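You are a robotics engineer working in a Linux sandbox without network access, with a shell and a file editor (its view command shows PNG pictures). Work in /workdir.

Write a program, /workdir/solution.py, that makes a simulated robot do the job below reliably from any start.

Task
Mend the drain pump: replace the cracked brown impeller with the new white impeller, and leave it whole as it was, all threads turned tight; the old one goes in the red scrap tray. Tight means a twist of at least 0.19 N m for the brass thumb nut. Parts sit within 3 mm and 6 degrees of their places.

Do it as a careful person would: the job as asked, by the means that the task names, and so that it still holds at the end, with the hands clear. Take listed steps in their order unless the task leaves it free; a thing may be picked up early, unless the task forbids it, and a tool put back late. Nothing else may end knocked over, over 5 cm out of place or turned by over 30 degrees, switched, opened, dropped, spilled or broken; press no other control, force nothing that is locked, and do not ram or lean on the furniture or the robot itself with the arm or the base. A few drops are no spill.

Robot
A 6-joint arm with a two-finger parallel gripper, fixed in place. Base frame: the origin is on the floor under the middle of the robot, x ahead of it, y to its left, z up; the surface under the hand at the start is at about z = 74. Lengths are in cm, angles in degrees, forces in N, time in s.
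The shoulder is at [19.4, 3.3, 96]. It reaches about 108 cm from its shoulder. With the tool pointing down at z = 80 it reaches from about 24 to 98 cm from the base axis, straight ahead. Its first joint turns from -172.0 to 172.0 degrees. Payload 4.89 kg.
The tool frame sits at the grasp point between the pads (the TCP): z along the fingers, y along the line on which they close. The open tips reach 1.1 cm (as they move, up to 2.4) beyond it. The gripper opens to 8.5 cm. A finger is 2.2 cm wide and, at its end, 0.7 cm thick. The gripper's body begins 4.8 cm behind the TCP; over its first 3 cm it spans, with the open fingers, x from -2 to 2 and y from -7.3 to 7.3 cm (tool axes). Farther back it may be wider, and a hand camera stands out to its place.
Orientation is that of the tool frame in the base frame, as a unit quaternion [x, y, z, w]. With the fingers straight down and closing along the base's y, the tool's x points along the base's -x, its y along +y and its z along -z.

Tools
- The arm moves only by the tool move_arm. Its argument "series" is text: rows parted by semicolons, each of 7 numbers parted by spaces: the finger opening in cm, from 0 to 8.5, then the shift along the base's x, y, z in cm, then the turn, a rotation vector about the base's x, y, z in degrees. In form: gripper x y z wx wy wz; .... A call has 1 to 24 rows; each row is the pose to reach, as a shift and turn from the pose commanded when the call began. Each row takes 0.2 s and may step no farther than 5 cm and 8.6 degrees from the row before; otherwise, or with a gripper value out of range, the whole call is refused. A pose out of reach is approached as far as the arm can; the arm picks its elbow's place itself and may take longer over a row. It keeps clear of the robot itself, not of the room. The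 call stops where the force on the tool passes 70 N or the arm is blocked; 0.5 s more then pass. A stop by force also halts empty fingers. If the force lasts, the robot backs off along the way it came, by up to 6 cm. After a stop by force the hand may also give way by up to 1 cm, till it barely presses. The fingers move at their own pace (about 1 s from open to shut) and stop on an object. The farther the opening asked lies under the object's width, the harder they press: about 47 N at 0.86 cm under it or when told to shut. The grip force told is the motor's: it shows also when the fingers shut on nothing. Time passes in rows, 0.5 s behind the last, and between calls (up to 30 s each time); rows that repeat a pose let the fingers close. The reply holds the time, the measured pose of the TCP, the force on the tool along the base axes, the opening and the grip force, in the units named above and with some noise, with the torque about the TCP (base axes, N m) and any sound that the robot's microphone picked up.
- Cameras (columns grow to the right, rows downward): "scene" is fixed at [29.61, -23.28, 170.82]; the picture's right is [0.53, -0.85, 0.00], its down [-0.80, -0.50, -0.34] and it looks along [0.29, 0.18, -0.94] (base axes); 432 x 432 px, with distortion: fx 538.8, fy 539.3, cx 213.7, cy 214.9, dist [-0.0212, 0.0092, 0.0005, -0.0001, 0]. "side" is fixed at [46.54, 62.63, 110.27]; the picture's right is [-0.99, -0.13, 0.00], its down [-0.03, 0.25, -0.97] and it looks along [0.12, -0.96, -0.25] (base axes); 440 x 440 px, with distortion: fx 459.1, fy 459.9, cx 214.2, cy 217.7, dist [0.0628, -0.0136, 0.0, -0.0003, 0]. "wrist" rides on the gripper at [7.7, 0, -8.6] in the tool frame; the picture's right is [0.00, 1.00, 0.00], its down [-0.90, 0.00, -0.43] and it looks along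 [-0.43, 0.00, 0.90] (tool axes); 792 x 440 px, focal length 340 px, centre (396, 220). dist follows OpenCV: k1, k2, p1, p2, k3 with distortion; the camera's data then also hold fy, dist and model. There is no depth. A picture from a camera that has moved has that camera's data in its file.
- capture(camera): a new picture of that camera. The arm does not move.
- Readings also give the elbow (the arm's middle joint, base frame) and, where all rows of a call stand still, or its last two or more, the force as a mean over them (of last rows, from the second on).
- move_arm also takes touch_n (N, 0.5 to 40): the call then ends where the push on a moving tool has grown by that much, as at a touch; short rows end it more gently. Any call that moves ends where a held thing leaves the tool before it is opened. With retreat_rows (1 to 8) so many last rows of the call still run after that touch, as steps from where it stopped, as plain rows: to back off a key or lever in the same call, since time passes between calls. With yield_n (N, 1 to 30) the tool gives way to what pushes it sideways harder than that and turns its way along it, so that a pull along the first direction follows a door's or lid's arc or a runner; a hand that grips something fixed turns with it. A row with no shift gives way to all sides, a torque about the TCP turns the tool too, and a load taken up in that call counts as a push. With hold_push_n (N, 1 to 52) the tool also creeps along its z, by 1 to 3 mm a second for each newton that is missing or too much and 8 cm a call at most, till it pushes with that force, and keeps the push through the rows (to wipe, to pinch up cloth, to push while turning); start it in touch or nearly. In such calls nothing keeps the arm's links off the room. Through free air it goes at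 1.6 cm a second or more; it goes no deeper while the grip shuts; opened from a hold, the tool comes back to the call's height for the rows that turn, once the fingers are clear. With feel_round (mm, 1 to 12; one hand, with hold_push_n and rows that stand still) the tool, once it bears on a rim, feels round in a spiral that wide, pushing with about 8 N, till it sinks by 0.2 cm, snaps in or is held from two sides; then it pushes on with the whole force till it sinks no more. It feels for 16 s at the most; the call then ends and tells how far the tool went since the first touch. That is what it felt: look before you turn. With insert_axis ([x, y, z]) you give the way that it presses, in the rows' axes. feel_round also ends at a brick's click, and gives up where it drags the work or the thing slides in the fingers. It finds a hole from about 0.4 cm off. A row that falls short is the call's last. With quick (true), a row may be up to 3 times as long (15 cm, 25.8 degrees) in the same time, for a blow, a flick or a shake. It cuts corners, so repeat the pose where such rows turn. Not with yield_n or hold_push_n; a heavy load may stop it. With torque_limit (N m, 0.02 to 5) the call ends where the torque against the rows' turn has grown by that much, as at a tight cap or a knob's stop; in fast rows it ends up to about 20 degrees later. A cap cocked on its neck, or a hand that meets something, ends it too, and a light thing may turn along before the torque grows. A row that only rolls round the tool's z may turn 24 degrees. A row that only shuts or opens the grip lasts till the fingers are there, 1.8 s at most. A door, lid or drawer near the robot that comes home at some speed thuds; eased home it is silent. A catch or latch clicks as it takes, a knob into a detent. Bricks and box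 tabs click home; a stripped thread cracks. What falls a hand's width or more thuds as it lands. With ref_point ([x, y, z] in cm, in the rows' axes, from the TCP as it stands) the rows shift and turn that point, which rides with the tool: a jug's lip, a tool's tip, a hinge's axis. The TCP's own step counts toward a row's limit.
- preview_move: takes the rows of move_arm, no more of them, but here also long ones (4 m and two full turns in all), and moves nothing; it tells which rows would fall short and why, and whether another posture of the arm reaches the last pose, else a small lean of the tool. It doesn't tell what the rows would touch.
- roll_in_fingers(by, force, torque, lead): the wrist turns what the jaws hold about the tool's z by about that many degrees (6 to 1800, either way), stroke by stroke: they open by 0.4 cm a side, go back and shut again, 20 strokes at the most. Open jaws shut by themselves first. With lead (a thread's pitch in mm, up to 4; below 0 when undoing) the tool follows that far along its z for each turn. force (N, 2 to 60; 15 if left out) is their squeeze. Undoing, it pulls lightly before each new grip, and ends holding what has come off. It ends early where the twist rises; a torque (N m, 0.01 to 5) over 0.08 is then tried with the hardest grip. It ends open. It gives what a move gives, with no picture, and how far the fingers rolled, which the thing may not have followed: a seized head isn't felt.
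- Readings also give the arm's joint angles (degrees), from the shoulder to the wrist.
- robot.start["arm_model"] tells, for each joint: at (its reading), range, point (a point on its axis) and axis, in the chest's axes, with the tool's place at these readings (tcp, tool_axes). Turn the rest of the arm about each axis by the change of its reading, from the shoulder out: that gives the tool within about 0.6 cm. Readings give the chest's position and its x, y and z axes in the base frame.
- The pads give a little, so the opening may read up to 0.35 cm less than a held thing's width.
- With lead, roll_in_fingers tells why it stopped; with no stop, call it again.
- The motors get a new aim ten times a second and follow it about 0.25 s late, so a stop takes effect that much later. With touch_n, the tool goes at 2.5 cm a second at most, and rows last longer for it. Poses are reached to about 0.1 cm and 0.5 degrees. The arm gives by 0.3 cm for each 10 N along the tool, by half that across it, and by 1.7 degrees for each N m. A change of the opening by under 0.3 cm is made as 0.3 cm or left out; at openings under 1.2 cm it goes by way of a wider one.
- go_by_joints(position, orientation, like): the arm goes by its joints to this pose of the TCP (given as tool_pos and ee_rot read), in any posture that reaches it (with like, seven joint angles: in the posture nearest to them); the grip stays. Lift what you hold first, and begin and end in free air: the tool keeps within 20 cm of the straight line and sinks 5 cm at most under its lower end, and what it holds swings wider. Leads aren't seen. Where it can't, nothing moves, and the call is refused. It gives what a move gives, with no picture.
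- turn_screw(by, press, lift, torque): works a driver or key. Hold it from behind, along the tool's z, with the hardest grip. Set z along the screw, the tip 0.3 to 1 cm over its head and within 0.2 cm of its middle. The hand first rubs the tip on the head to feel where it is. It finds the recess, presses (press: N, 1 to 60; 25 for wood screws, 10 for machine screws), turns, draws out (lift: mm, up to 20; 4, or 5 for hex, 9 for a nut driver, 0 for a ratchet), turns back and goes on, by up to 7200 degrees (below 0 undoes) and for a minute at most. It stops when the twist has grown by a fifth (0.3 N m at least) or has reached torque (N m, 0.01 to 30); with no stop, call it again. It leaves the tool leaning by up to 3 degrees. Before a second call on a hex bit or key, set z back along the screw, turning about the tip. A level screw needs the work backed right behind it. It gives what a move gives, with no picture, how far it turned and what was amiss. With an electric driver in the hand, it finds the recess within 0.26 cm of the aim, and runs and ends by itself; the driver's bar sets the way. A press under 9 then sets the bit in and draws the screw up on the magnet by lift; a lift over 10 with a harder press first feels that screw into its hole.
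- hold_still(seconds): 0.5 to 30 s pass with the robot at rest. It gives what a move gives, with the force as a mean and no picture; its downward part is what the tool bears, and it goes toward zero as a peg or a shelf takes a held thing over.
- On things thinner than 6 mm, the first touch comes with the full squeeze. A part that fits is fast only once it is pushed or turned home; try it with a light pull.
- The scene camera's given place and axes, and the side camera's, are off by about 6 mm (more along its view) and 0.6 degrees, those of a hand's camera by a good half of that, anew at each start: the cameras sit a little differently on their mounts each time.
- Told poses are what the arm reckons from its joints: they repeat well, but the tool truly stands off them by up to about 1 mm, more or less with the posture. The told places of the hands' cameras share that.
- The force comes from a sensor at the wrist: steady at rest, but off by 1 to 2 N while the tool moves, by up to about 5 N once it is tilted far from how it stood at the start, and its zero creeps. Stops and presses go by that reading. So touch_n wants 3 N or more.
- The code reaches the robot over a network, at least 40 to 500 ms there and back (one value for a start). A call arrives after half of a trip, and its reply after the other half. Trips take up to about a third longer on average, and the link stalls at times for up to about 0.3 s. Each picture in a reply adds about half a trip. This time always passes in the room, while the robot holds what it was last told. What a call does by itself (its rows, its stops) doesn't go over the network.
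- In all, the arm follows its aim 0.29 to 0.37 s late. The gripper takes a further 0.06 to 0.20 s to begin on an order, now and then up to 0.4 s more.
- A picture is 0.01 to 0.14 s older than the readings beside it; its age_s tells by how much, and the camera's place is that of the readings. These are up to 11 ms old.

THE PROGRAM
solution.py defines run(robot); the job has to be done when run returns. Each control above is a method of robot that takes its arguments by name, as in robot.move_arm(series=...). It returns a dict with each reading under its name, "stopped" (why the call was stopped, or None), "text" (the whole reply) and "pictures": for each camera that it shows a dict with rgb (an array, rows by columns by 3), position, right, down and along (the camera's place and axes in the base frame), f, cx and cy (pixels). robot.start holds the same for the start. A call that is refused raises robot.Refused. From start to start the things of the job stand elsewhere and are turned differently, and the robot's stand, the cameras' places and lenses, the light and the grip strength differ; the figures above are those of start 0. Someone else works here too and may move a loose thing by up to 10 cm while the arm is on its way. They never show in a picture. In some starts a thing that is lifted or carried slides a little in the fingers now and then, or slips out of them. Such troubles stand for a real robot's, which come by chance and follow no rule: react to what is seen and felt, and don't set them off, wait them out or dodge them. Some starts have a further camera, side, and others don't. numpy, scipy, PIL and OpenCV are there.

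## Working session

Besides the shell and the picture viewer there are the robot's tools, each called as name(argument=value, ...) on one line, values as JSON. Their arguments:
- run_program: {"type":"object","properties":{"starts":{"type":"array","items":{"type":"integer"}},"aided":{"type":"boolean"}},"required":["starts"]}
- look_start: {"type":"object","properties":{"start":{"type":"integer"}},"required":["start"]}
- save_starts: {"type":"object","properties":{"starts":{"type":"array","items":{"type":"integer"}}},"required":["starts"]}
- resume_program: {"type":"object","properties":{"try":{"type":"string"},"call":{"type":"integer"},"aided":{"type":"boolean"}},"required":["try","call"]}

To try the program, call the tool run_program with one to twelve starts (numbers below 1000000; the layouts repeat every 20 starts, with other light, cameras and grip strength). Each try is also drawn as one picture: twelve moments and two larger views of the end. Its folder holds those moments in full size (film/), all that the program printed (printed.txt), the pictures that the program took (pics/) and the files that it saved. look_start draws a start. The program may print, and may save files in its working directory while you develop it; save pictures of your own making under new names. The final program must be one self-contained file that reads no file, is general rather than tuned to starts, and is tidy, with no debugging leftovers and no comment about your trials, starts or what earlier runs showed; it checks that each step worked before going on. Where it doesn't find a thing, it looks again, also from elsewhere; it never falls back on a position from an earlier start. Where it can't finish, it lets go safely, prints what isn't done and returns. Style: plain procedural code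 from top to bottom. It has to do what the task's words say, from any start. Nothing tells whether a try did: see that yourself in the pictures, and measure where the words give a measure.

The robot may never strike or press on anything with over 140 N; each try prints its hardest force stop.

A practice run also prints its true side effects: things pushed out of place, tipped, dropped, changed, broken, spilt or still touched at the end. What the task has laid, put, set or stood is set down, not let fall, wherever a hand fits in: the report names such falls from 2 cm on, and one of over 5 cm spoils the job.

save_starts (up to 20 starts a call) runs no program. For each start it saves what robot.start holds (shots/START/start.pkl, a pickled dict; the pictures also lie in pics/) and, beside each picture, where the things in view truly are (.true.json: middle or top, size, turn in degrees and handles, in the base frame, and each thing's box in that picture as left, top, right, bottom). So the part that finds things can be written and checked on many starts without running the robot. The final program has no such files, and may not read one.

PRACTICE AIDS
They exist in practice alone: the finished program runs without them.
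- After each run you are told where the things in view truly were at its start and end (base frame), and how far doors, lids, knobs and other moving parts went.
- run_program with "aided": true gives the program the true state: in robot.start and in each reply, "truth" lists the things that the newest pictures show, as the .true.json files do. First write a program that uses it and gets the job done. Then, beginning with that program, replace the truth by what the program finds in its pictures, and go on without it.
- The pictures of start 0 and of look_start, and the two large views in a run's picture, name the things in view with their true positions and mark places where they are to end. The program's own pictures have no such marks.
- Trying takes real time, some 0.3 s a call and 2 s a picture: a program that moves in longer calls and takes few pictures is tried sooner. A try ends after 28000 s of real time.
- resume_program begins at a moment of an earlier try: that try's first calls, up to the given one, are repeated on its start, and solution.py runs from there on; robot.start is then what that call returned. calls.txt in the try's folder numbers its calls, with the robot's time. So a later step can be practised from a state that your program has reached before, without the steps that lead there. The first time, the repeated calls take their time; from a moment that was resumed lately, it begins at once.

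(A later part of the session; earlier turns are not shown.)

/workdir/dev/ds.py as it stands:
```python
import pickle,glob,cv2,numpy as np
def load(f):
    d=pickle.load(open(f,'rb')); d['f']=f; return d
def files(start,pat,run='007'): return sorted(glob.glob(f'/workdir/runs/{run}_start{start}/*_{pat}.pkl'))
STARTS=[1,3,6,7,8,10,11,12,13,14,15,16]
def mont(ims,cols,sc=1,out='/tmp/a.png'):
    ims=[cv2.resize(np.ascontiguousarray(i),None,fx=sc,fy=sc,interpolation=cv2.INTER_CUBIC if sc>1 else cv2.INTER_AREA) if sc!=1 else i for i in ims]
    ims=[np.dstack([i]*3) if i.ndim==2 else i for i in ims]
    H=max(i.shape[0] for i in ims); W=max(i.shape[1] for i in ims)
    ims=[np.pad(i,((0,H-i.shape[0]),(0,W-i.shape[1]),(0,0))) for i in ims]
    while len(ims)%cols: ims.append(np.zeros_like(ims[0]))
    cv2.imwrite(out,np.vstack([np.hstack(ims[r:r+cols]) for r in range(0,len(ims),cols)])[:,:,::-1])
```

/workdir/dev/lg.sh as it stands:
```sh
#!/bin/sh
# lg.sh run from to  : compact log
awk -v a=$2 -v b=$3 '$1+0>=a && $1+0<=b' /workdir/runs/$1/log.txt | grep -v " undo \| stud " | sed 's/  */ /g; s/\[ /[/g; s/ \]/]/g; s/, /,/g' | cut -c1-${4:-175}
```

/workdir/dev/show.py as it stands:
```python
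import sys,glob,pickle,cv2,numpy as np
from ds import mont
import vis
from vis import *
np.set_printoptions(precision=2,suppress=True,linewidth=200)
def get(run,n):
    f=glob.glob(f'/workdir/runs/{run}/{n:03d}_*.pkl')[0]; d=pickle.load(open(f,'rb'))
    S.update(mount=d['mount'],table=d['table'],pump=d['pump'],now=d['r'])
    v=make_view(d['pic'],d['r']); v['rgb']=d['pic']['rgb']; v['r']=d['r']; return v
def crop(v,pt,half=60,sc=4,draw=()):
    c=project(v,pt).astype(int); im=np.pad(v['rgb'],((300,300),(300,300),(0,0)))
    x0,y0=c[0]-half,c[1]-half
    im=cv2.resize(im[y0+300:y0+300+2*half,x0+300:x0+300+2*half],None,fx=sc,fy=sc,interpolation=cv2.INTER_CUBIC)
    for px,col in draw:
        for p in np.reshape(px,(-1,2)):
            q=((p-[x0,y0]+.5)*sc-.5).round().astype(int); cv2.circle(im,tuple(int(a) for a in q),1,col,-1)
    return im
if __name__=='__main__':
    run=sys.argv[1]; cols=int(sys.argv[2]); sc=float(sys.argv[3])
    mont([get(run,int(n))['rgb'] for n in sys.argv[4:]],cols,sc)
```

```bash
cd /workdir/runs && for s in 20 25 27 29 30; do echo == $s; grep -E "MISCHIEF|STOPPED|FLIPPED|<study r=True.* t(1[0-9]|[2-9][0-9]|1[0-9][0-9]) |plan|on_pump|<search|release|reached|again|site|<offer r=False|<take r=False|start_thread r=False" 016_start$s/log.txt | sed 's/  */ /g; s/|.*g\([0-9.]*\/\)/g\1/; s/\[ /[/g' | cut -c1-110 | tail -n 26; done
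```

```text
== 20
 879.1 plan plan=(113.02,4.00,120.44,0,-4.05,0) g8.53/0.1 j-14
 887.8 again score=0.56 shift=[0.9 1.8 0. ] g6.24/0.1 j-159
 906.8 on_pump score=0.69 pose=P([53.71 -22.84 76.78] t98 y21.2) mid=[-3.38 4.78 -3.76] g8.53/0.0 j-14
 906.8 <search r=None pose=P([53.71 -22.84 76.78] t98 y21.2) g8.53/0.0 j-14
 906.8 plan plan=(123.42,4.00,-58.09,0,-4.07,0) g8.53/0.0 j-14
 913.6 again score=0.64 shift=[-0.22 0.15 0. ] g6.24/0.1 j19
 917.9 reached short=[-0.07 0.02 0.07] g6.24/0.0 j19
 936.8 on_pump score=0.69 pose=P([53.6 -22.84 77.01] t102 y34.5) mid=[-3.45 4.76 -3.72] g8.53/0.0 j-14
 936.8 <search r=None pose=P([53.6 -22.84 77.01] t102 y34.5) g8.53/0.0 j-14
 936.8 plan plan=(121.82,4.00,121.37,-7,-4.23,-7) g8.53/0.0 j-14
 946.5 again score=0.61 shift=[0.45 0.6 0. ] g6.24/0.1 j-159
 950.7 reached short=[0.06 0.02 -0.02] g6.24/0.0 j-158
 972.6 on_pump score=0.55 pose=P([57.13 -25.63 84.24] t108 y-94.1) mid=[4.06 1.01 3.21] g8.53/0.2 j-14
1026.5 on_pump score=0.69 pose=P([53.77 -22.76 76.59] t94 y49.3) mid=[-3.4 4.84 -3.75] g8.53/0.0 j-14
1026.5 <search r=None pose=P([53.77 -22.76 76.59] t94 y49.3) g8.53/0.0 j-14
1026.5 plan plan=(126.13,4.00,-56.73,28,-5.15,28) g8.53/0.0 j-14
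1034.0 again score=0.54 shift=[-0.75 1.65 0. ] g6.24/0.0 j24
1051.1 on_pump score=0.69 pose=P([53.47 -22.9 77.07] t103 y150.1) mid=[-3.49 4.74 -3.7 ] g8.53/0.0 j-14
1051.1 <search r=None pose=P([53.47 -22.9 77.07] t103 y150.1) g8.53/0.0 j-14
1051.1 plan plan=(123.03,4.00,119.46,0,-4.05,0) g8.53/0.0 j-14
1059.8 again score=0.54 shift=[0.45 2.18 0. ] g6.24/0.0 j-159
1078.7 on_pump score=0.69 pose=P([53.65 -22.82 77.16] t104 y125.2) mid=[-3.39 4.76 -3.67] g8.53/0.1 j-14
1078.7 <search r=None pose=P([53.65 -22.82 77.16] t104 y125.2) g8.53/0.1 j-14
1078.7 plan plan=(126.13,4.00,-58.87,-28,-5.15,-28) g8.53/0.1 j-14
1086.0 again score=0.73 shift=[0.3 -0.15 0. ] g6.24/0.0 j13
1090.4 reached short=[-0.01 0.02 0.01] g6.24/0.0 j14
== 25
 756.1 again score=0.62 shift=[-0.15 0. 0. ] g6.23/0.1 j-132
 759.6 reached short=[0.11 -0.28 2.17] g6.23/0.6 j-132 STOP
 766.8 <study r=True pose=P([60.96 -8.42 74.91] t72 y108.8) g8.53/0.0 j-14
 766.8 plan plan=(19.17,4.00,-71.25,-42,1.10,-42) g8.53/0.0 j-14
 778.4 again score=0.73 shift=[-0.07 -0.15 0. ] g6.23/0.0 j30
 781.8 reached short=[0.42 -1.33 1.59] g6.23/0.2 j31 STOP
 788.5 <study r=True pose=P([60.96 -8.42 74.91] t72 y108.8) g8.53/0.1 j-14
 788.5 plan plan=(20.42,4.00,-71.25,21,1.10,-51.00) g8.53/0.1 j-14
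 799.3 again score=0.74 shift=[-0.15 0.07 0. ] g6.23/0.0 j60
 802.3 reached short=[-0.29 0.89 2.5 ] g6.23/0.4 j59 STOP
 808.4 <study r=True pose=P([60.96 -8.5 74.91] t72 y108.8) g8.53/0.0 j-14
 808.4 plan plan=(21.17,4.00,-71.25,-14,1.10,-14) g8.53/0.0 j-14
 819.2 again score=0.78 shift=[-0.15 0.07 0. ] g6.23/0.1 j44
 822.6 reached short=[0.18 -0.42 2.17] g6.23/0.1 j46 STOP
 829.0 <study r=True pose=P([60.89 -8.42 74.91] t72 y108.8) g8.53/0.1 j-14
 829.0 plan plan=(23.01,4.00,108.75,-42,1.10,30.00) g8.53/0.1 j-14
 841.9 again score=0.79 shift=[0. 0. 0.] g6.23/0.0 j-114
 844.6 reached short=[-0.69 2.18 2.69] g6.23/0.2 j-115 STOP
 852.3 <study r=True pose=P([60.96 -8.5 74.91] t72 y108.8) g8.53/0.1 j-14
 852.3 plan plan=(23.78,4.00,108.75,7,1.10,7) g8.53/0.1 j-14
 864.3 again score=0.62 shift=[0. -0.22 0. ] g6.23/0.0 j-132
 867.8 reached short=[0.12 -0.22 2.12] g6.23/0.0 j-132 STOP
 875.1 <study r=True pose=P([60.96 -8.5 74.91] t72 y108.8) g8.53/0.1 j-14
 875.1 plan plan=(24.76,4.00,-71.25,-42,1.10,-42) g8.53/0.1 j-14
 886.7 again score=0.72 shift=[-0.07 -0.07 0. ] g6.23/0.1 j29
 890.2 reached short=[0.39 -1.27 1.48] g6.23/0.1 j30 STOP
== 27
 514.9 STOPPED stopped in row 5: the held thing left the tool; the commanded pose is now the measured one g1.4
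 514.9 MISCHIEF housing g1.49/0.0 j-17 STOP
 536.2 on_pump score=0.29 pose=P([53.16 36.32 73.38] t93 y-119.4) mid=[-4.67 1.99 -6.81] g8.48/0.0 j-12
 560.8 <search r=None pose=P([63.24 69.9 77.52] t84 y-137.0) g8.48/0.1 j30
 572.5 <search r=None pose=P([66.61 68.59 74.01] t0 y-14.0) g8.48/0.0 j30
 584.4 <search r=None pose=P([66.64 68.63 74.01] t0 y-13.0) g8.48/0.1 j30
 596.1 <search r=None pose=P([66.61 68.6 74.01] t0 y-12.0) g8.48/0.0 j30
 608.3 <search r=None pose=P([66.62 68.63 74.01] t0 y-15.0) g8.48/0.0 j30
 620.1 <search r=None pose=P([66.51 68.56 74.01] t0 y-15.0) g8.48/0.1 j30
 622.2 <study r=True pose=P([63.12 69.53 77.52] t84 y-131.4) g8.48/0.1 j-9
 622.2 plan plan=(1098.03,3.00,328.12,28,1.10,28) g8.48/0.1 j-9
 632.2 again score=0.18 shift=[-1.05 -0.15 0. ] g5.21/0.0 j78
 636.8 <study r=True pose=P([64.38 70.82 77.52] t84 y-133.2) g8.48/0.1 j-9
 636.8 plan plan=(1120.60,3.00,146.25,-42,1.10,-42) g8.48/0.1 j-9
 641.6 again score=0.61 shift=[0.38 -0.3 0. ] g5.21/0.1 j-26
 645.7 reached short=[-3.68 -1.5 10.7 ] g5.21/0.1 j-44
 659.8 <search r=None pose=P([67.76 69.61 74.01] t0 y-15.0) g8.48/0.2 j30
 661.9 <study r=True pose=P([64.37 70.5 77.52] t84 y-131.4) g8.48/0.0 j-9
 661.9 plan plan=(1123.26,3.00,148.13,-42,1.10,-42) g8.48/0.0 j-9
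 666.9 again score=0.62 shift=[0. 0.07 0. ] g5.21/0.1 j-27
 670.9 reached short=[-3.42 -1.65 10.64] g5.21/0.1 j-45
 685.4 <search r=None pose=P([67.89 69.75 74.01] t0 y-17.0) g8.48/0.1 j30
 687.5 <study r=True pose=P([64.05 69.82 77.52] t84 y-80.5) g8.48/0.0 j-9
 687.5 plan plan=(120.01,3.00,-180.00,-42,1.10,-42) g8.48/0.0 j-9
 692.6 again score=0.55 shift=[-0.45 0.97 0. ] g5.21/0.0 j-36
 696.6 reached short=[-3.52 -3.39 10.12] g5.21/0.0 j-66
== 29
 58.8 <search r=None pose=P([65.76 3.53 74. ] t0 y0.0) g8.52/0.0 j-53
 158.8 MISCHIEF nut g2.4/45.1 j-85
 178.6 <search r=None pose=P([78.02 -3.75 74. ] t0 y0.0) g8.52/0.0 j-51
 439.6 MISCHIEF nut g2.4/44.4 j-53
 460.4 <search r=None pose=P([74.73 2.86 75.22] t90 y4.8) g8.52/0.1 j-51
 463.1 <study r=True pose=P([74.78 2.68 75.22] t90 y18.4) g8.52/0.1 j-11
 463.1 plan plan=(3.96,2.50,-159.38,14,0.72,-58.00) g8.52/0.1 j-11
 478.0 again score=0.93 shift=[-0.15 -0.07 0. ] g4.71/0.1 j154
 483.2 reached short=[-0.01 -0.05 -0.08] g4.71/0.1 j154
 487.5 site cost=0.14 spot=[44.18 11.62 74. ] over=13.80 g2.4/44.7 j153
 510.0 release off=[0.03 -0.04 0.2 ] g2.4/44.3 j-46 STOP
 781.4 MISCHIEF housing g3.0/46.0 j-40
 790.5 <offer r=False pose=P([44.19 22.94 74. ] t0 y-44.6) g1.47/0.1 j-40
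 818.2 on_pump score=0.84 pose=P([67.41 18.04 80.3 ] t1 y-45.2) mid=[-0.1 -0. 3.69] g8.49/0.0 j-12
 818.2 <search r=None pose=P([67.41 18.04 80.3 ] t1 y-45.2) g8.49/0.0 j-12
 818.2 plan plan=(7.12,3.00,105,28,1.10,28) g8.49/0.0 j-12
 826.8 again score=0.23 shift=[-0.75 0.6 0. ] g5.19/0.2 j-116
 867.7 on_pump score=0.84 pose=P([67.3 18.02 80.29] t2 y-45.2) mid=[-0.11 -0.08 3.69] g8.49/0.0 j-12
 867.7 <search r=None pose=P([67.3 18.02 80.29] t2 y-45.2) g8.49/0.0 j-12
 867.7 plan plan=(7.12,3.00,285,-28,1.10,-28) g8.49/0.0 j-12
 876.4 again score=0.80 shift=[0. 0. 0.] g5.19/0.0 j64
 881.3 reached short=[-0.02 0.01 0.01] g5.19/0.0 j66
 885.0 site cost=0.00 spot=[54.8 5.26 74. ] over=13.80 g3.0/46.1 j66
 903.7 release off=[0. -0. 0.2] g3.0/45.8 j-75 STOP
== 30
 888.5 reached short=[0.1 -0.07 0.07] g6.24/0.1 j-94
 915.6 on_pump score=0.92 pose=P([58.76 30.97 81.23] t77 y14.6) mid=[-2.3 1.7 1.88] g8.51/0.0 j-12
 915.6 <search r=None pose=P([58.76 30.97 81.23] t77 y14.6) g8.51/0.0 j-12
 915.6 plan plan=(17.67,4.00,101.82,0,1.10,0) g8.51/0.0 j-12
 923.0 again score=0.85 shift=[0.07 0.07 0. ] g6.24/0.1 j-81
 927.2 reached short=[0.03 0.02 -0.05] g6.24/0.1 j-81
 954.5 on_pump score=0.92 pose=P([58.79 31.03 81.08] t76 y15.4) mid=[-2.24 1.77 1.73] g8.51/0.0 j-12
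 954.5 <search r=None pose=P([58.79 31.03 81.08] t76 y15.4) g8.51/0.0 j-12
 954.5 plan plan=(18.86,4.00,-78.79,-7,1.10,-7) g8.51/0.0 j-12
 962.7 again score=0.89 shift=[0. -0.07 0. ] g6.24/0.1 j96
 967.1 reached short=[0.04 -0.02 -0.05] g6.24/0.1 j97
 995.1 on_pump score=0.92 pose=P([58.85 30.95 81.46] t78 y14.5) mid=[-2.23 1.69 2.05] g8.51/0.2 j-12
 995.1 <search r=None pose=P([58.85 30.95 81.46] t78 y14.5) g8.51/0.2 j-12
 995.1 plan plan=(18.97,4.00,-78.12,21,1.10,-56.52) g8.51/0.2 j-12
1003.3 again score=0.85 shift=[-0.15 0.22 0. ] g6.19/0.1 j110
1007.5 reached short=[-0.02 -0.08 -0. ] g6.19/0.0 j108
1035.8 on_pump score=0.92 pose=P([58.87 30.96 81.29] t77 y-5.3) mid=[-2.22 1.7 1.9 ] g8.51/0.0 j-12
1035.8 <search r=None pose=P([58.87 30.96 81.29] t77 y-5.3) g8.51/0.0 j-12
1035.8 plan plan=(19.48,4.00,-77.78,-42,1.10,-42) g8.51/0.0 j-12
1044.8 again score=0.93 shift=[-0.07 -0.07 0. ] g6.24/0.0 j75
1049.2 reached short=[0.02 0.04 -0.01] g6.24/0.0 j79
1077.6 on_pump score=0.92 pose=P([58.87 31.01 81.11] t75 y-0.2) mid=[-2.22 1.71 1.84] g8.51/0.0 j-12
1077.6 <search r=None pose=P([58.87 31.01 81.11] t75 y-0.2) g8.51/0.0 j-12
1077.6 plan plan=(14.54,4.00,102.37,-42,1.10,30.00) g8.51/0.0 j-12
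1085.9 again score=0.89 shift=[0. 0.15 0. ] g6.24/0.0 j-57
1090.0 reached short=[0.03 -0.03 0.04] g6.24/0.1 j-60
```

```bash
cd /workdir/dev && cat > t24.py <<'EOF'
from show import *
import os
def at(run,t):
    files={int(os.path.basename(f)[:3]):float(os.path.basename(f)[4:-4]) for f in glob.glob(f'/workdir/runs/{run}/*.pkl')}
    return max(k for k in files if files[k]<=t)
if __name__=='__main__':
    ims=[]
    for a in sys.argv[3:]:
        run,t=a.split(':'); n=at(run,float(t)); print(run,n); ims.append(get(run,n)['rgb'])
    mont(ims,int(sys.argv[1]),float(sys.argv[2]))
EOF
python t24.py 2 1 016_start20:907 016_start20:914 016_start25:767 016_start25:800 016_start30:916 016_start30:923.5; ./lg.sh 016_start20 545 700 150 | grep -v lowfit;  ./lg.sh 016_start29 900 935 150
```

```text
016_start20 131
016_start20 132
016_start25 67
016_start25 70
016_start30 117
016_start30 118
 547.0 <carry r=True | [63.75,2.08,86.53] F[-0.1,0.1,-0.1] g1.19/46.0 j-11
 547.0 <over_tray r=True | [63.75,2.08,86.53] F[-0.1,0.1,-0.1] g1.19/46.0 j-11
 550.6 <carry r=True | [63.75,2.07,83.17] F[-0.5,-0.1,0.0] g1.19/45.8 j-12
 550.6 <over_tray r=True | [63.75,2.07,83.17] F[-0.5,-0.1,0.0] g1.19/45.8 j-12
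 557.0 <set_down r=True pose=P([63.69 2.05 74.5] t0 y-90.0) | [63.78,2.09,84.92] F[-0.1,-0.3,-0.4] g3.05/0.0 j-11
 557.0 <scrap r=None pose=P([63.69 2.05 74.5] t0 y-90.0) | [63.78,2.09,84.92] F[-0.1,-0.3,-0.4] g3.05/0.0 j-11
 557.0 >install a=(new impeller,P([55.5 -25.05 76.9] t0 y-90.0),81.00) | [63.78,2.09,84.92] F[-0.1,-0.3,-0.4] g3.05/0.0 j-11
 560.7 look share=0.75 overlap=0.90 | [65.9,-23.97,91.58] F[-0.6,0.1,0.2] g3.05/0.1 j-33
 560.7 <study r=True pose=P([65.94 -23.82 74.1] t0 y0.0) | [65.9,-23.97,91.58] F[-0.6,0.1,0.2] g3.05/0.1 j-33
 570.1 <take r=True pose=P([65.98 -23.82 74.1] t0 y0.0) | [66.0,-23.84,81.64] F[-0.1,-0.2,-0.1] g1.19/45.5 j-34
 574.4 MISCHIEF new impeller | [64.6,-24.01,93.58] F[0.0,-0.4,-0.7] g1.19/45.4 j-34
 575.8 HEARD thud | [55.44,-25.03,93.61] F[-0.3,-0.6,-0.1] g2.75/0.0 j-41
 582.1 <carry r=False | [55.49,-25.03,98.16] F[-0.5,-0.3,-0.4] g0.0/36.8 j-41
 582.1 <offer r=False pose=P([65.98 -23.82 74.1] t0 y0.0) | [55.49,-25.03,98.16] F[-0.5,-0.3,-0.4] g0.0/36.8 j-41
 583.8 look share=0.11 overlap=0.00 | [66.0,-23.84,91.54] F[-0.4,-0.3,0.2] g3.0/0.1 j-34
 583.8 <study r=False pose=P([65.98 -23.82 74.1] t0 y0.0) | [66.0,-23.84,91.54] F[-0.4,-0.3,0.2] g3.0/0.1 j-34
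 583.8 >search a=(new impeller) | [66.0,-23.84,91.54] F[-0.4,-0.3,0.2] g3.0/0.1 j-34
 587.6 seen fits=((0.53,[72.05 -29.22 77.15]),(0.51,[101.65 -61.92 77.15]),(0.51,[80.52 7.03 75.91])) | [65.95,-23.82,105.12] F[-0.2,-0.1,-0.5] g8.53/
 597.7 on_pump score=0.69 pose=P([53.74 -22.77 76.69] t96 y32.5) mid=[-3.41 4.83 -3.71] | [55.51,-25.08,105.09] F[-0.2,0.0,0.1] g8.53/0.1 j-14
 597.7 <search r=None pose=P([53.74 -22.77 76.69] t96 y32.5) | [55.51,-25.08,105.09] F[-0.2,0.0,0.1] g8.53/0.1 j-14
 597.7 >stand_up a=(new impeller) | [55.51,-25.08,105.09] F[-0.2,0.0,0.1] g8.53/0.1 j-14
 597.7 plan plan=(102.19,4.00,-57.09,0,-4.01,0) | [55.51,-25.08,105.09] F[-0.2,0.0,0.1] g8.53/0.1 j-14
 604.4 again score=0.64 shift=[-0.15 0.3 0.] | [51.86,-19.86,87.59] F[-0.3,-0.1,0.4] g6.24/0.1 j19
 608.6 reached short=[0.06 -0.02 0.05] | [51.76,-19.56,82.6] F[0.1,0.2,0.3] g6.24/0.0 j19
 611.1 <stand_up r=None pose=P([53.74 -22.77 76.69] t96 y32.5) | [51.73,-19.5,87.61] F[-0.1,-0.2,0.2] g6.24/0.1 j18
 614.4 look share=0.19 overlap=0.62 | [52.07,-20.23,94.55] F[-0.2,-0.2,0.2] g8.53/0.2 j-16
 614.4 <study r=False pose=P([53.74 -22.77 76.69] t96 y32.5) | [52.07,-20.23,94.55] F[-0.2,-0.2,0.2] g8.53/0.2 j-16
 614.4 >search a=(new impeller) | [52.07,-20.23,94.55] F[-0.2,-0.2,0.2] g8.53/0.2 j-16
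 617.7 seen fits=((0.51,[70.95 -29. 77.15]),(0.46,[74.65 -13.47 77.15]),(0.54,[81.45 8.23 75.91])) | [53.75,-22.82,105.07] F[-0.6,-0.1,-0.1] g8.53/0.1
 627.7 on_pump score=0.54 pose=P([56.24 -22.76 84.25] t98 y-111.5) mid=[3.68 1.64 3.7] | [55.48,-25.02,105.1] F[-0.3,-0.3,0.0] g8.53/0.0 j-14
 630.2 seen fits=((0.47,[49.95 -30.45 77.15]),(0.46,[51.91 -19.33 75.91]),(0.49,[70.85 -27.45 77.15]),(0.55,[16.1 -56.95 75.91]),(0.51,[75.48 -5.7 77.
 632.9 seen fits=((0.45,[88.82 -32.74 75.91]),(0.53,[71.37 -29.79 77.15]),(0.54,[95.64 -34.34 75.91]),(0.51,[79.22 0.76 75.91])) | [59.57,-32.99,105.1
 635.3 seen fits=((0.54,[72.14 -30.12 77.15]),(0.66,[96.82 -80.41 75.91]),(0.48,[87.17 -33.97 75.91]),(0.48,[101.32 -34.09 77.15])) | [68.77,-44.59,10
 644.0 seen fits=((0.50,[58.63 -19.18 75.91]),(0.52,[72.13 -29.3 77.15]),(0.50,[80.53 6.9 75.91])) | [69.53,-21.05,105.14] F[-0.1,-0.5,0.0] g8.53/0.1 
 646.8 seen fits=((0.51,[51.86 -18.02 77.15]),(0.46,[58.34 -17.62 77.15]),(0.53,[72.51 -30.42 75.91]),(0.50,[86.36 -41.62 75.91]),(0.49,[79.83 7.48 77
 649.6 seen fits=((0.46,[46.79 -4.73 77.15]),(0.50,[40.99 -8.78 77.15]),(0.49,[41.09 -1.38 77.15]),(0.46,[72.36 -30.53 75.91])) | [39.54,-7.03,105.09]
 653.9 seen fits=((0.48,[49.91 -31.86 77.15]),(0.58,[72.71 -29.51 75.91]),(0.59,[72.56 -29.74 75.91])) | [39.46,-49.06,105.07] F[-0.3,0.0,-0.2] g8.53/
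 656.8 seen fits=((0.48,[51.64 -18.87 75.91]),(0.50,[41.79 -0.94 75.91]),(0.51,[48.04 -4.64 75.91]),(0.52,[40.79 -8.59 77.15])) | [29.49,-25.02,105.15
 661.9 seen fits=((0.69,[81.4 7.57 75.91]),(0.50,[45.23 -2.76 75.91]),(0.53,[71.53 -30.06 77.15]),(0.49,[40.41 -7.68 77.15]),(0.46,[75.85 -10.56 75.91
 679.5 on_pump score=0.70 pose=P([53.64 -22.78 76.44] t92 y38.7) mid=[-3.44 4.88 -3.79] | [55.49,-25.05,105.09] F[-0.3,0.1,0.1] g8.53/0.0 j-14
 679.5 <search r=None pose=P([53.64 -22.78 76.44] t92 y38.7) | [55.49,-25.05,105.09] F[-0.3,0.1,0.1] g8.53/0.0 j-14
 679.5 >stand_up a=(new impeller) | [55.49,-25.05,105.09] F[-0.3,0.1,0.1] g8.53/0.0 j-14
 679.5 plan plan=(103.25,4.00,121.14,0,-4.06,0) | [55.49,-25.05,105.09] F[-0.3,0.1,0.1] g8.53/0.0 j-14
 688.2 again score=0.55 shift=[0.15 1.88 0.] | [51.9,-19.84,87.53] F[0.1,-0.1,0.2] g6.24/0.1 j-160
 688.2 <stand_up r=None pose=P([53.64 -22.78 76.44] t92 y38.7) | [51.9,-19.84,87.53] F[0.1,-0.1,0.2] g6.24/0.1 j-160
 693.9 look share=0.18 overlap=0.64 | [52.1,-20.13,94.7] F[-0.3,-0.3,-0.1] g8.53/0.2 j-15
 693.9 <study r=False pose=P([53.64 -22.78 76.44] t92 y38.7) | [52.1,-20.13,94.7] F[-0.3,-0.3,-0.1] g8.53/0.2 j-15
 693.9 >search a=(new impeller) | [52.1,-20.13,94.7] F[-0.3,-0.3,-0.1] g8.53/0.2 j-15
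 697.2 seen fits=((0.51,[71.09 -29.02 77.15]),(0.49,[74.54 -13.34 77.15]),(0.53,[80.96 7.96 75.91])) | [53.64,-22.84,105.07] F[-0.1,-0.4,-0.1] g8.53/0
 903.7 release off=[0. -0. 0.2] | [54.89,5.81,80.98] F[-2.5,-0.3,0.1] g3.0/45.8 j-75 STOP
 907.0 <stand_up r=None pose=P([54.8 5.26 74.] t0 y0.0) | [55.25,8.14,85.37] F[-2.0,-1.0,-1.5] g5.19/0.1 j-72
 910.5 look share=0.73 overlap=0.64 | [54.83,5.3,91.47] F[0.3,0.7,-0.5] g4.89/0.0 j-100
 910.5 <study r=True pose=P([54.75 5.19 74.] t0 y-4.4) | [54.83,5.3,91.47] F[0.3,0.7,-0.5] g4.89/0.0 j-100
 925.0 <take r=True pose=P([54.75 5.2 74.] t0 y-4.4) | [54.74,5.16,80.79] F[-0.2,0.2,-0.2] g2.97/45.9 j-95
 932.9 <carry r=True | [67.53,18.05,91.52] F[-0.3,-0.1,-0.6] g2.97/45.6 j-41
```

View /tmp/a.png

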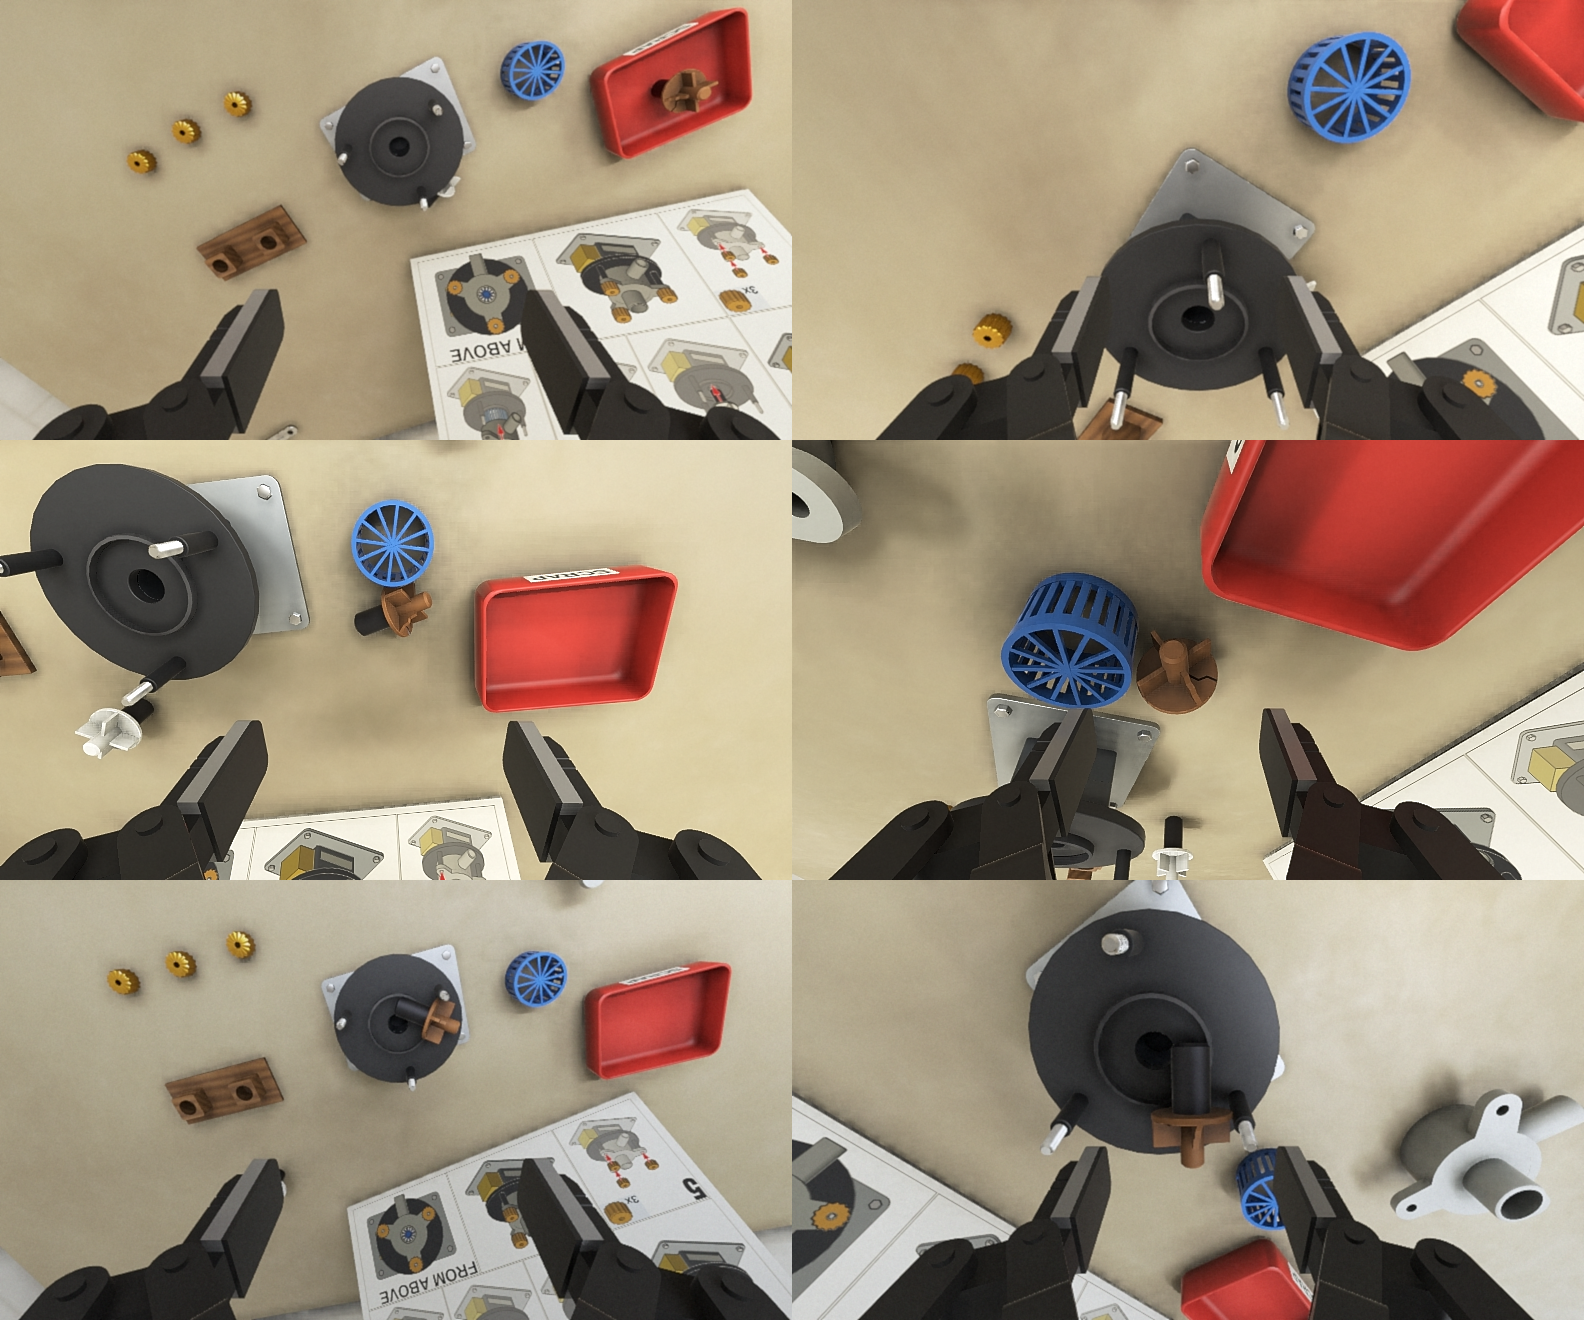

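```bash
cd /workdir/dev && ./lg.sh 016_start27 514 575 230 | grep -v lowfit; python t24.py 2 1 016_start27:526 016_start27:556 016_start27:561 016_start27:623; cd ../runs; for s in 22 26 28; do echo == $s; grep -E "MISCHIEF|STOPPED|FLIPPED|<study r=True.* t(1[0-9]|[2-9][0-9]|1[0-9][0-9]) |plan|on_pump|release|site|<offer r=False|<take r=False|start_thread r=False" 016_start$s/log.txt | sed 's/  */ /g; s/|.*//; s/\[ /[/g' | cut -c1-110 | awk '/pretend/{f=1} f' | head -24; done
```

```text
 514.9 STOPPED stopped in row 5: the held thing left the tool; the commanded pose is now the measured one | [44.29,35.66,92.77] F[0.0,-0.5,-0.3] g1.49/0.0 j-17 STOP
 514.9 MISCHIEF housing | [44.29,35.66,92.77] F[0.0,-0.5,-0.3] g1.49/0.0 j-17 STOP
 521.9 <carry r=False | [37.13,37.2,98.0] F[-0.2,-0.8,-0.4] g1.49/0.0 j-10
 524.0 look share=0.19 overlap=0.04 | [60.53,32.19,93.76] F[0.1,-0.5,-0.9] g5.0/0.0 j-26
 524.0 <study r=False pose=P([60.48 32.18 80.01] t0 y-45.2) | [60.53,32.19,93.76] F[0.1,-0.5,-0.9] g5.0/0.0 j-26
 524.0 >search a=(housing) | [60.53,32.19,93.76] F[0.1,-0.5,-0.9] g5.0/0.0 j-26
 527.2 seen fits=((0.49,[79.7 49.95 77.87]),(0.53,[90.75 41.73 77.41]),(0.53,[72.8 54. 77.37])) | [60.55,32.2,105.03] F[-0.2,-0.2,-0.9] g8.48/0.0 j-12
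 536.2 on_pump score=0.29 pose=P([53.16 36.32 73.38] t93 y-119.4) mid=[-4.67 1.99 -6.81] | [60.46,32.12,105.02] F[0.3,-0.3,-1.0] g8.48/0.0 j-12
 539.7 seen fits=((0.55,[89.58 39.09 77.37]),(0.46,[96.63 45.37 77.41])) | [57.48,18.07,104.98] F[0.1,-0.5,-0.8] g8.48/0.1 j-14
 542.0 seen fits=((0.61,[71.91 60.64 77.87]),(0.57,[81.06 49.44 77.41]),(0.54,[90.08 40.31 77.87]),(0.54,[101.53 48.41 77.41])) | [68.91,29.31,105.0] F[0.3,-0.7,-0.9] g8.48/0.0 j-11
 550.9 seen fits=((0.56,[71.69 61.05 77.41]),(0.59,[90.87 42.52 77.41]),(0.53,[113.87 45.17 79.4]),(0.54,[80.25 49.89 77.37]),(0.60,[97.22 48.32 77.87]),(0.47,[104.62 52.47 77.41])) | [78.62,25.72,104.99] F[0.0,-0.6,-0.5] g8.48/0.
 554.4 seen fits=((0.76,[66.67 67.54 77.87]),(0.51,[71.88 60.82 77.41]),(0.55,[79.45 50.69 77.87]),(0.52,[86.45 43.69 77.37])) | [67.55,44.89,105.05] F[-0.2,-0.9,-0.9] g8.48/0.0 j-10
 560.8 <search r=None pose=P([63.24 69.9 77.52] t84 y-137.0) | [57.47,57.27,104.96] F[0.2,-0.4,-0.4] g8.48/0.1 j30
 563.0 look share=0.23 overlap=0.64 | [63.86,65.58,91.55] F[0.1,-0.5,-0.1] g8.48/0.0 j-9
 563.0 <study r=False pose=P([63.24 69.9 77.52] t84 y-137.0) | [63.86,65.58,91.55] F[0.1,-0.5,-0.1] g8.48/0.0 j-9
 563.0 >search a=(housing) | [63.86,65.58,91.55] F[0.1,-0.5,-0.1] g8.48/0.0 j-9
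 566.7 seen fits=((0.61,[81.26 51.27 77.37]),(0.68,[73.28 61.67 77.41]),(0.67,[66.46 68.67 77.41]),(0.49,[65.46 93.72 77.87]),(0.51,[79.16 76.92 77.41]),(0.57,[90.06 41.84 77.41])) | [54.71,59.52,104.98] F[-0.1,-0.5,-0.8] g8.48/0.
 572.5 <search r=None pose=P([66.61 68.59 74.01] t0 y-14.0) | [56.86,57.85,104.97] F[0.4,-0.6,-0.2] g8.48/0.0 j30
 574.7 look share=0.12 overlap=0.56 | [63.97,65.55,91.46] F[0.0,-0.6,-0.8] g8.48/0.0 j-9
 574.7 <study r=False pose=P([66.61 68.59 74.01] t0 y-14.0) | [63.97,65.55,91.46] F[0.0,-0.6,-0.8] g8.48/0.0 j-9
 574.7 >search a=(housing) | [63.97,65.55,91.46] F[0.0,-0.6,-0.8] g8.48/0.0 j-9
016_start27 45
016_start27 55
016_start27 57
016_start27 78
== 22
1473.2 MISCHIEF pretend flipped 
1476.2 <study r=True pose=P([66.14 3.8 75.62] t180 y180.0) 
1476.2 plan plan=(1.94,2.50,105,21,0.17,-58.00) 
1500.0 site cost=0.08 spot=[51.97 9.58 74.02] over=13.80 
1521.5 release off=[0. -0.01 0.14] 
1531.2 <study r=True pose=P([52.33 8.51 75.24] t90 y116.6) 
1531.2 plan plan=(3.96,2.50,-75.00,14,0.72,-58.00) 
1555.0 site cost=0.00 spot=[52.12 9.28 74.02] over=2 
1565.7 release off=[-0.02 0.07 0.2 ] 
1586.6 FLIPPED share=0.70 
1590.4 <take r=False pose=P([52.17 9.14 75.62] t180 y180.0) 
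1594.8 <study r=True pose=P([52.16 9.15 75.62] t180 y180.0) 
1594.8 plan plan=(1.94,2.50,0,21,0.17,-58.00) 
1616.1 site cost=0.08 spot=[51.97 9.58 74.02] over=13.80 
1634.6 release off=[-0.02 0.04 -0.04] 
1644.5 <study r=True pose=P([52.48 8.73 75.24] t90 y116.6) 
1644.5 plan plan=(3.96,2.50,-75.00,14,0.72,-58.00) 
1667.7 site cost=0.00 spot=[52.27 9.51 74.02] over=2 
1678.4 release off=[-0.07 0.04 0.18] 
== 26
 776.4 MISCHIEF pretend flipped 
 778.5 <study r=True pose=P([66.19 3.81 75.6 ] t180 y180.0) 
 778.5 plan plan=(1.94,2.50,105,21,0.17,-58.00) 
 797.4 site cost=0.08 spot=[51.99 9.44 74. ] over=13.80 
 816.4 release off=[0.05 0. 0.1 ] 
 824.2 <study r=True pose=P([52.12 8.37 75.22] t90 y116.6) 
 824.2 plan plan=(3.96,2.50,-75.00,14,0.72,-58.00) 
 843.1 site cost=0.00 spot=[51.92 9.14 74. ] over=2 
 852.3 release off=[-0.02 0.03 0.13] 
 868.3 FLIPPED share=0.57 
 870.5 <take r=False pose=P([51.97 8.92 75.6 ] t180 y180.0) 
 874.1 <study r=True pose=P([52. 8.94 75.6 ] t180 y180.0) 
 874.1 plan plan=(1.94,2.50,0,21,0.17,-58.00) 
 890.8 site cost=0.08 spot=[51.99 9.44 74. ] over=13.80 
 907.1 release off=[-0.01 0.06 -0.07] 
 915.3 <study r=True pose=P([52.65 8.52 75.22] t90 y116.6) 
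 915.3 plan plan=(3.96,2.50,-75.00,14,0.72,-58.00) 
 934.4 site cost=0.00 spot=[52.44 9.29 74. ] over=2 
 943.3 release off=[-0. -0. 0.16] 
 963.2 STOPPED stopped in row 4: the held thing left the tool; the commanded pose is now the measured one 
 963.2 MISCHIEF nut 
 971.5 <offer r=False pose=P([52.55 9.12 74. ] t0 y0.0) 
 998.3 FLIPPED share=0.70 
1000.6 <take r=False pose=P([54.6 5.55 75.6 ] t180 y180.0) 
== 28
1016.3 MISCHIEF pretend flipped 
1018.6 <study r=True pose=P([62.6 7.34 75.64] t180 y180.0) 
1018.6 plan plan=(1.94,2.50,0,21,0.17,-58.00) 
1037.6 site cost=0.08 spot=[48.43 13.05 74.04] over=13.80 
1054.5 release off=[-0.04 0.03 -0.09] 
1063.0 <study r=True pose=P([48.74 12.06 75.26] t90 y108.4) 
1063.0 plan plan=(2.78,2.50,-73.12,7,0.84,-58.00) 
1083.3 site cost=0.00 spot=[48.5 12.82 74.04] over=2 
1092.5 release off=[-0.04 -0.03 0.14] 
1110.2 FLIPPED share=0.75 
1113.0 <take r=False pose=P([48.48 12.53 75.64] t180 y180.0) 
1116.6 <study r=True pose=P([48.49 12.51 75.64] t180 y180.0) 
1116.6 plan plan=(1.94,2.50,0,21,0.17,-58.00) 
1135.3 site cost=0.08 spot=[48.43 13.05 74.04] over=13.80 
1152.4 release off=[-0.06 0.03 -0.11] 
1160.9 <study r=True pose=P([48.98 12.32 75.26] t90 y123.7) 
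1160.9 plan plan=(2.78,2.50,-65.62,7,0.84,-58.00) 
1181.0 site cost=0.00 spot=[48.65 13.05 74.04] over=2 
1190.2 release off=[0.04 -0.06 0.14] 
1466.6 MISCHIEF nut 
1477.3 <offer r=False pose=P([72.5 -2.46 74.04] t0 y-45.3) 
```

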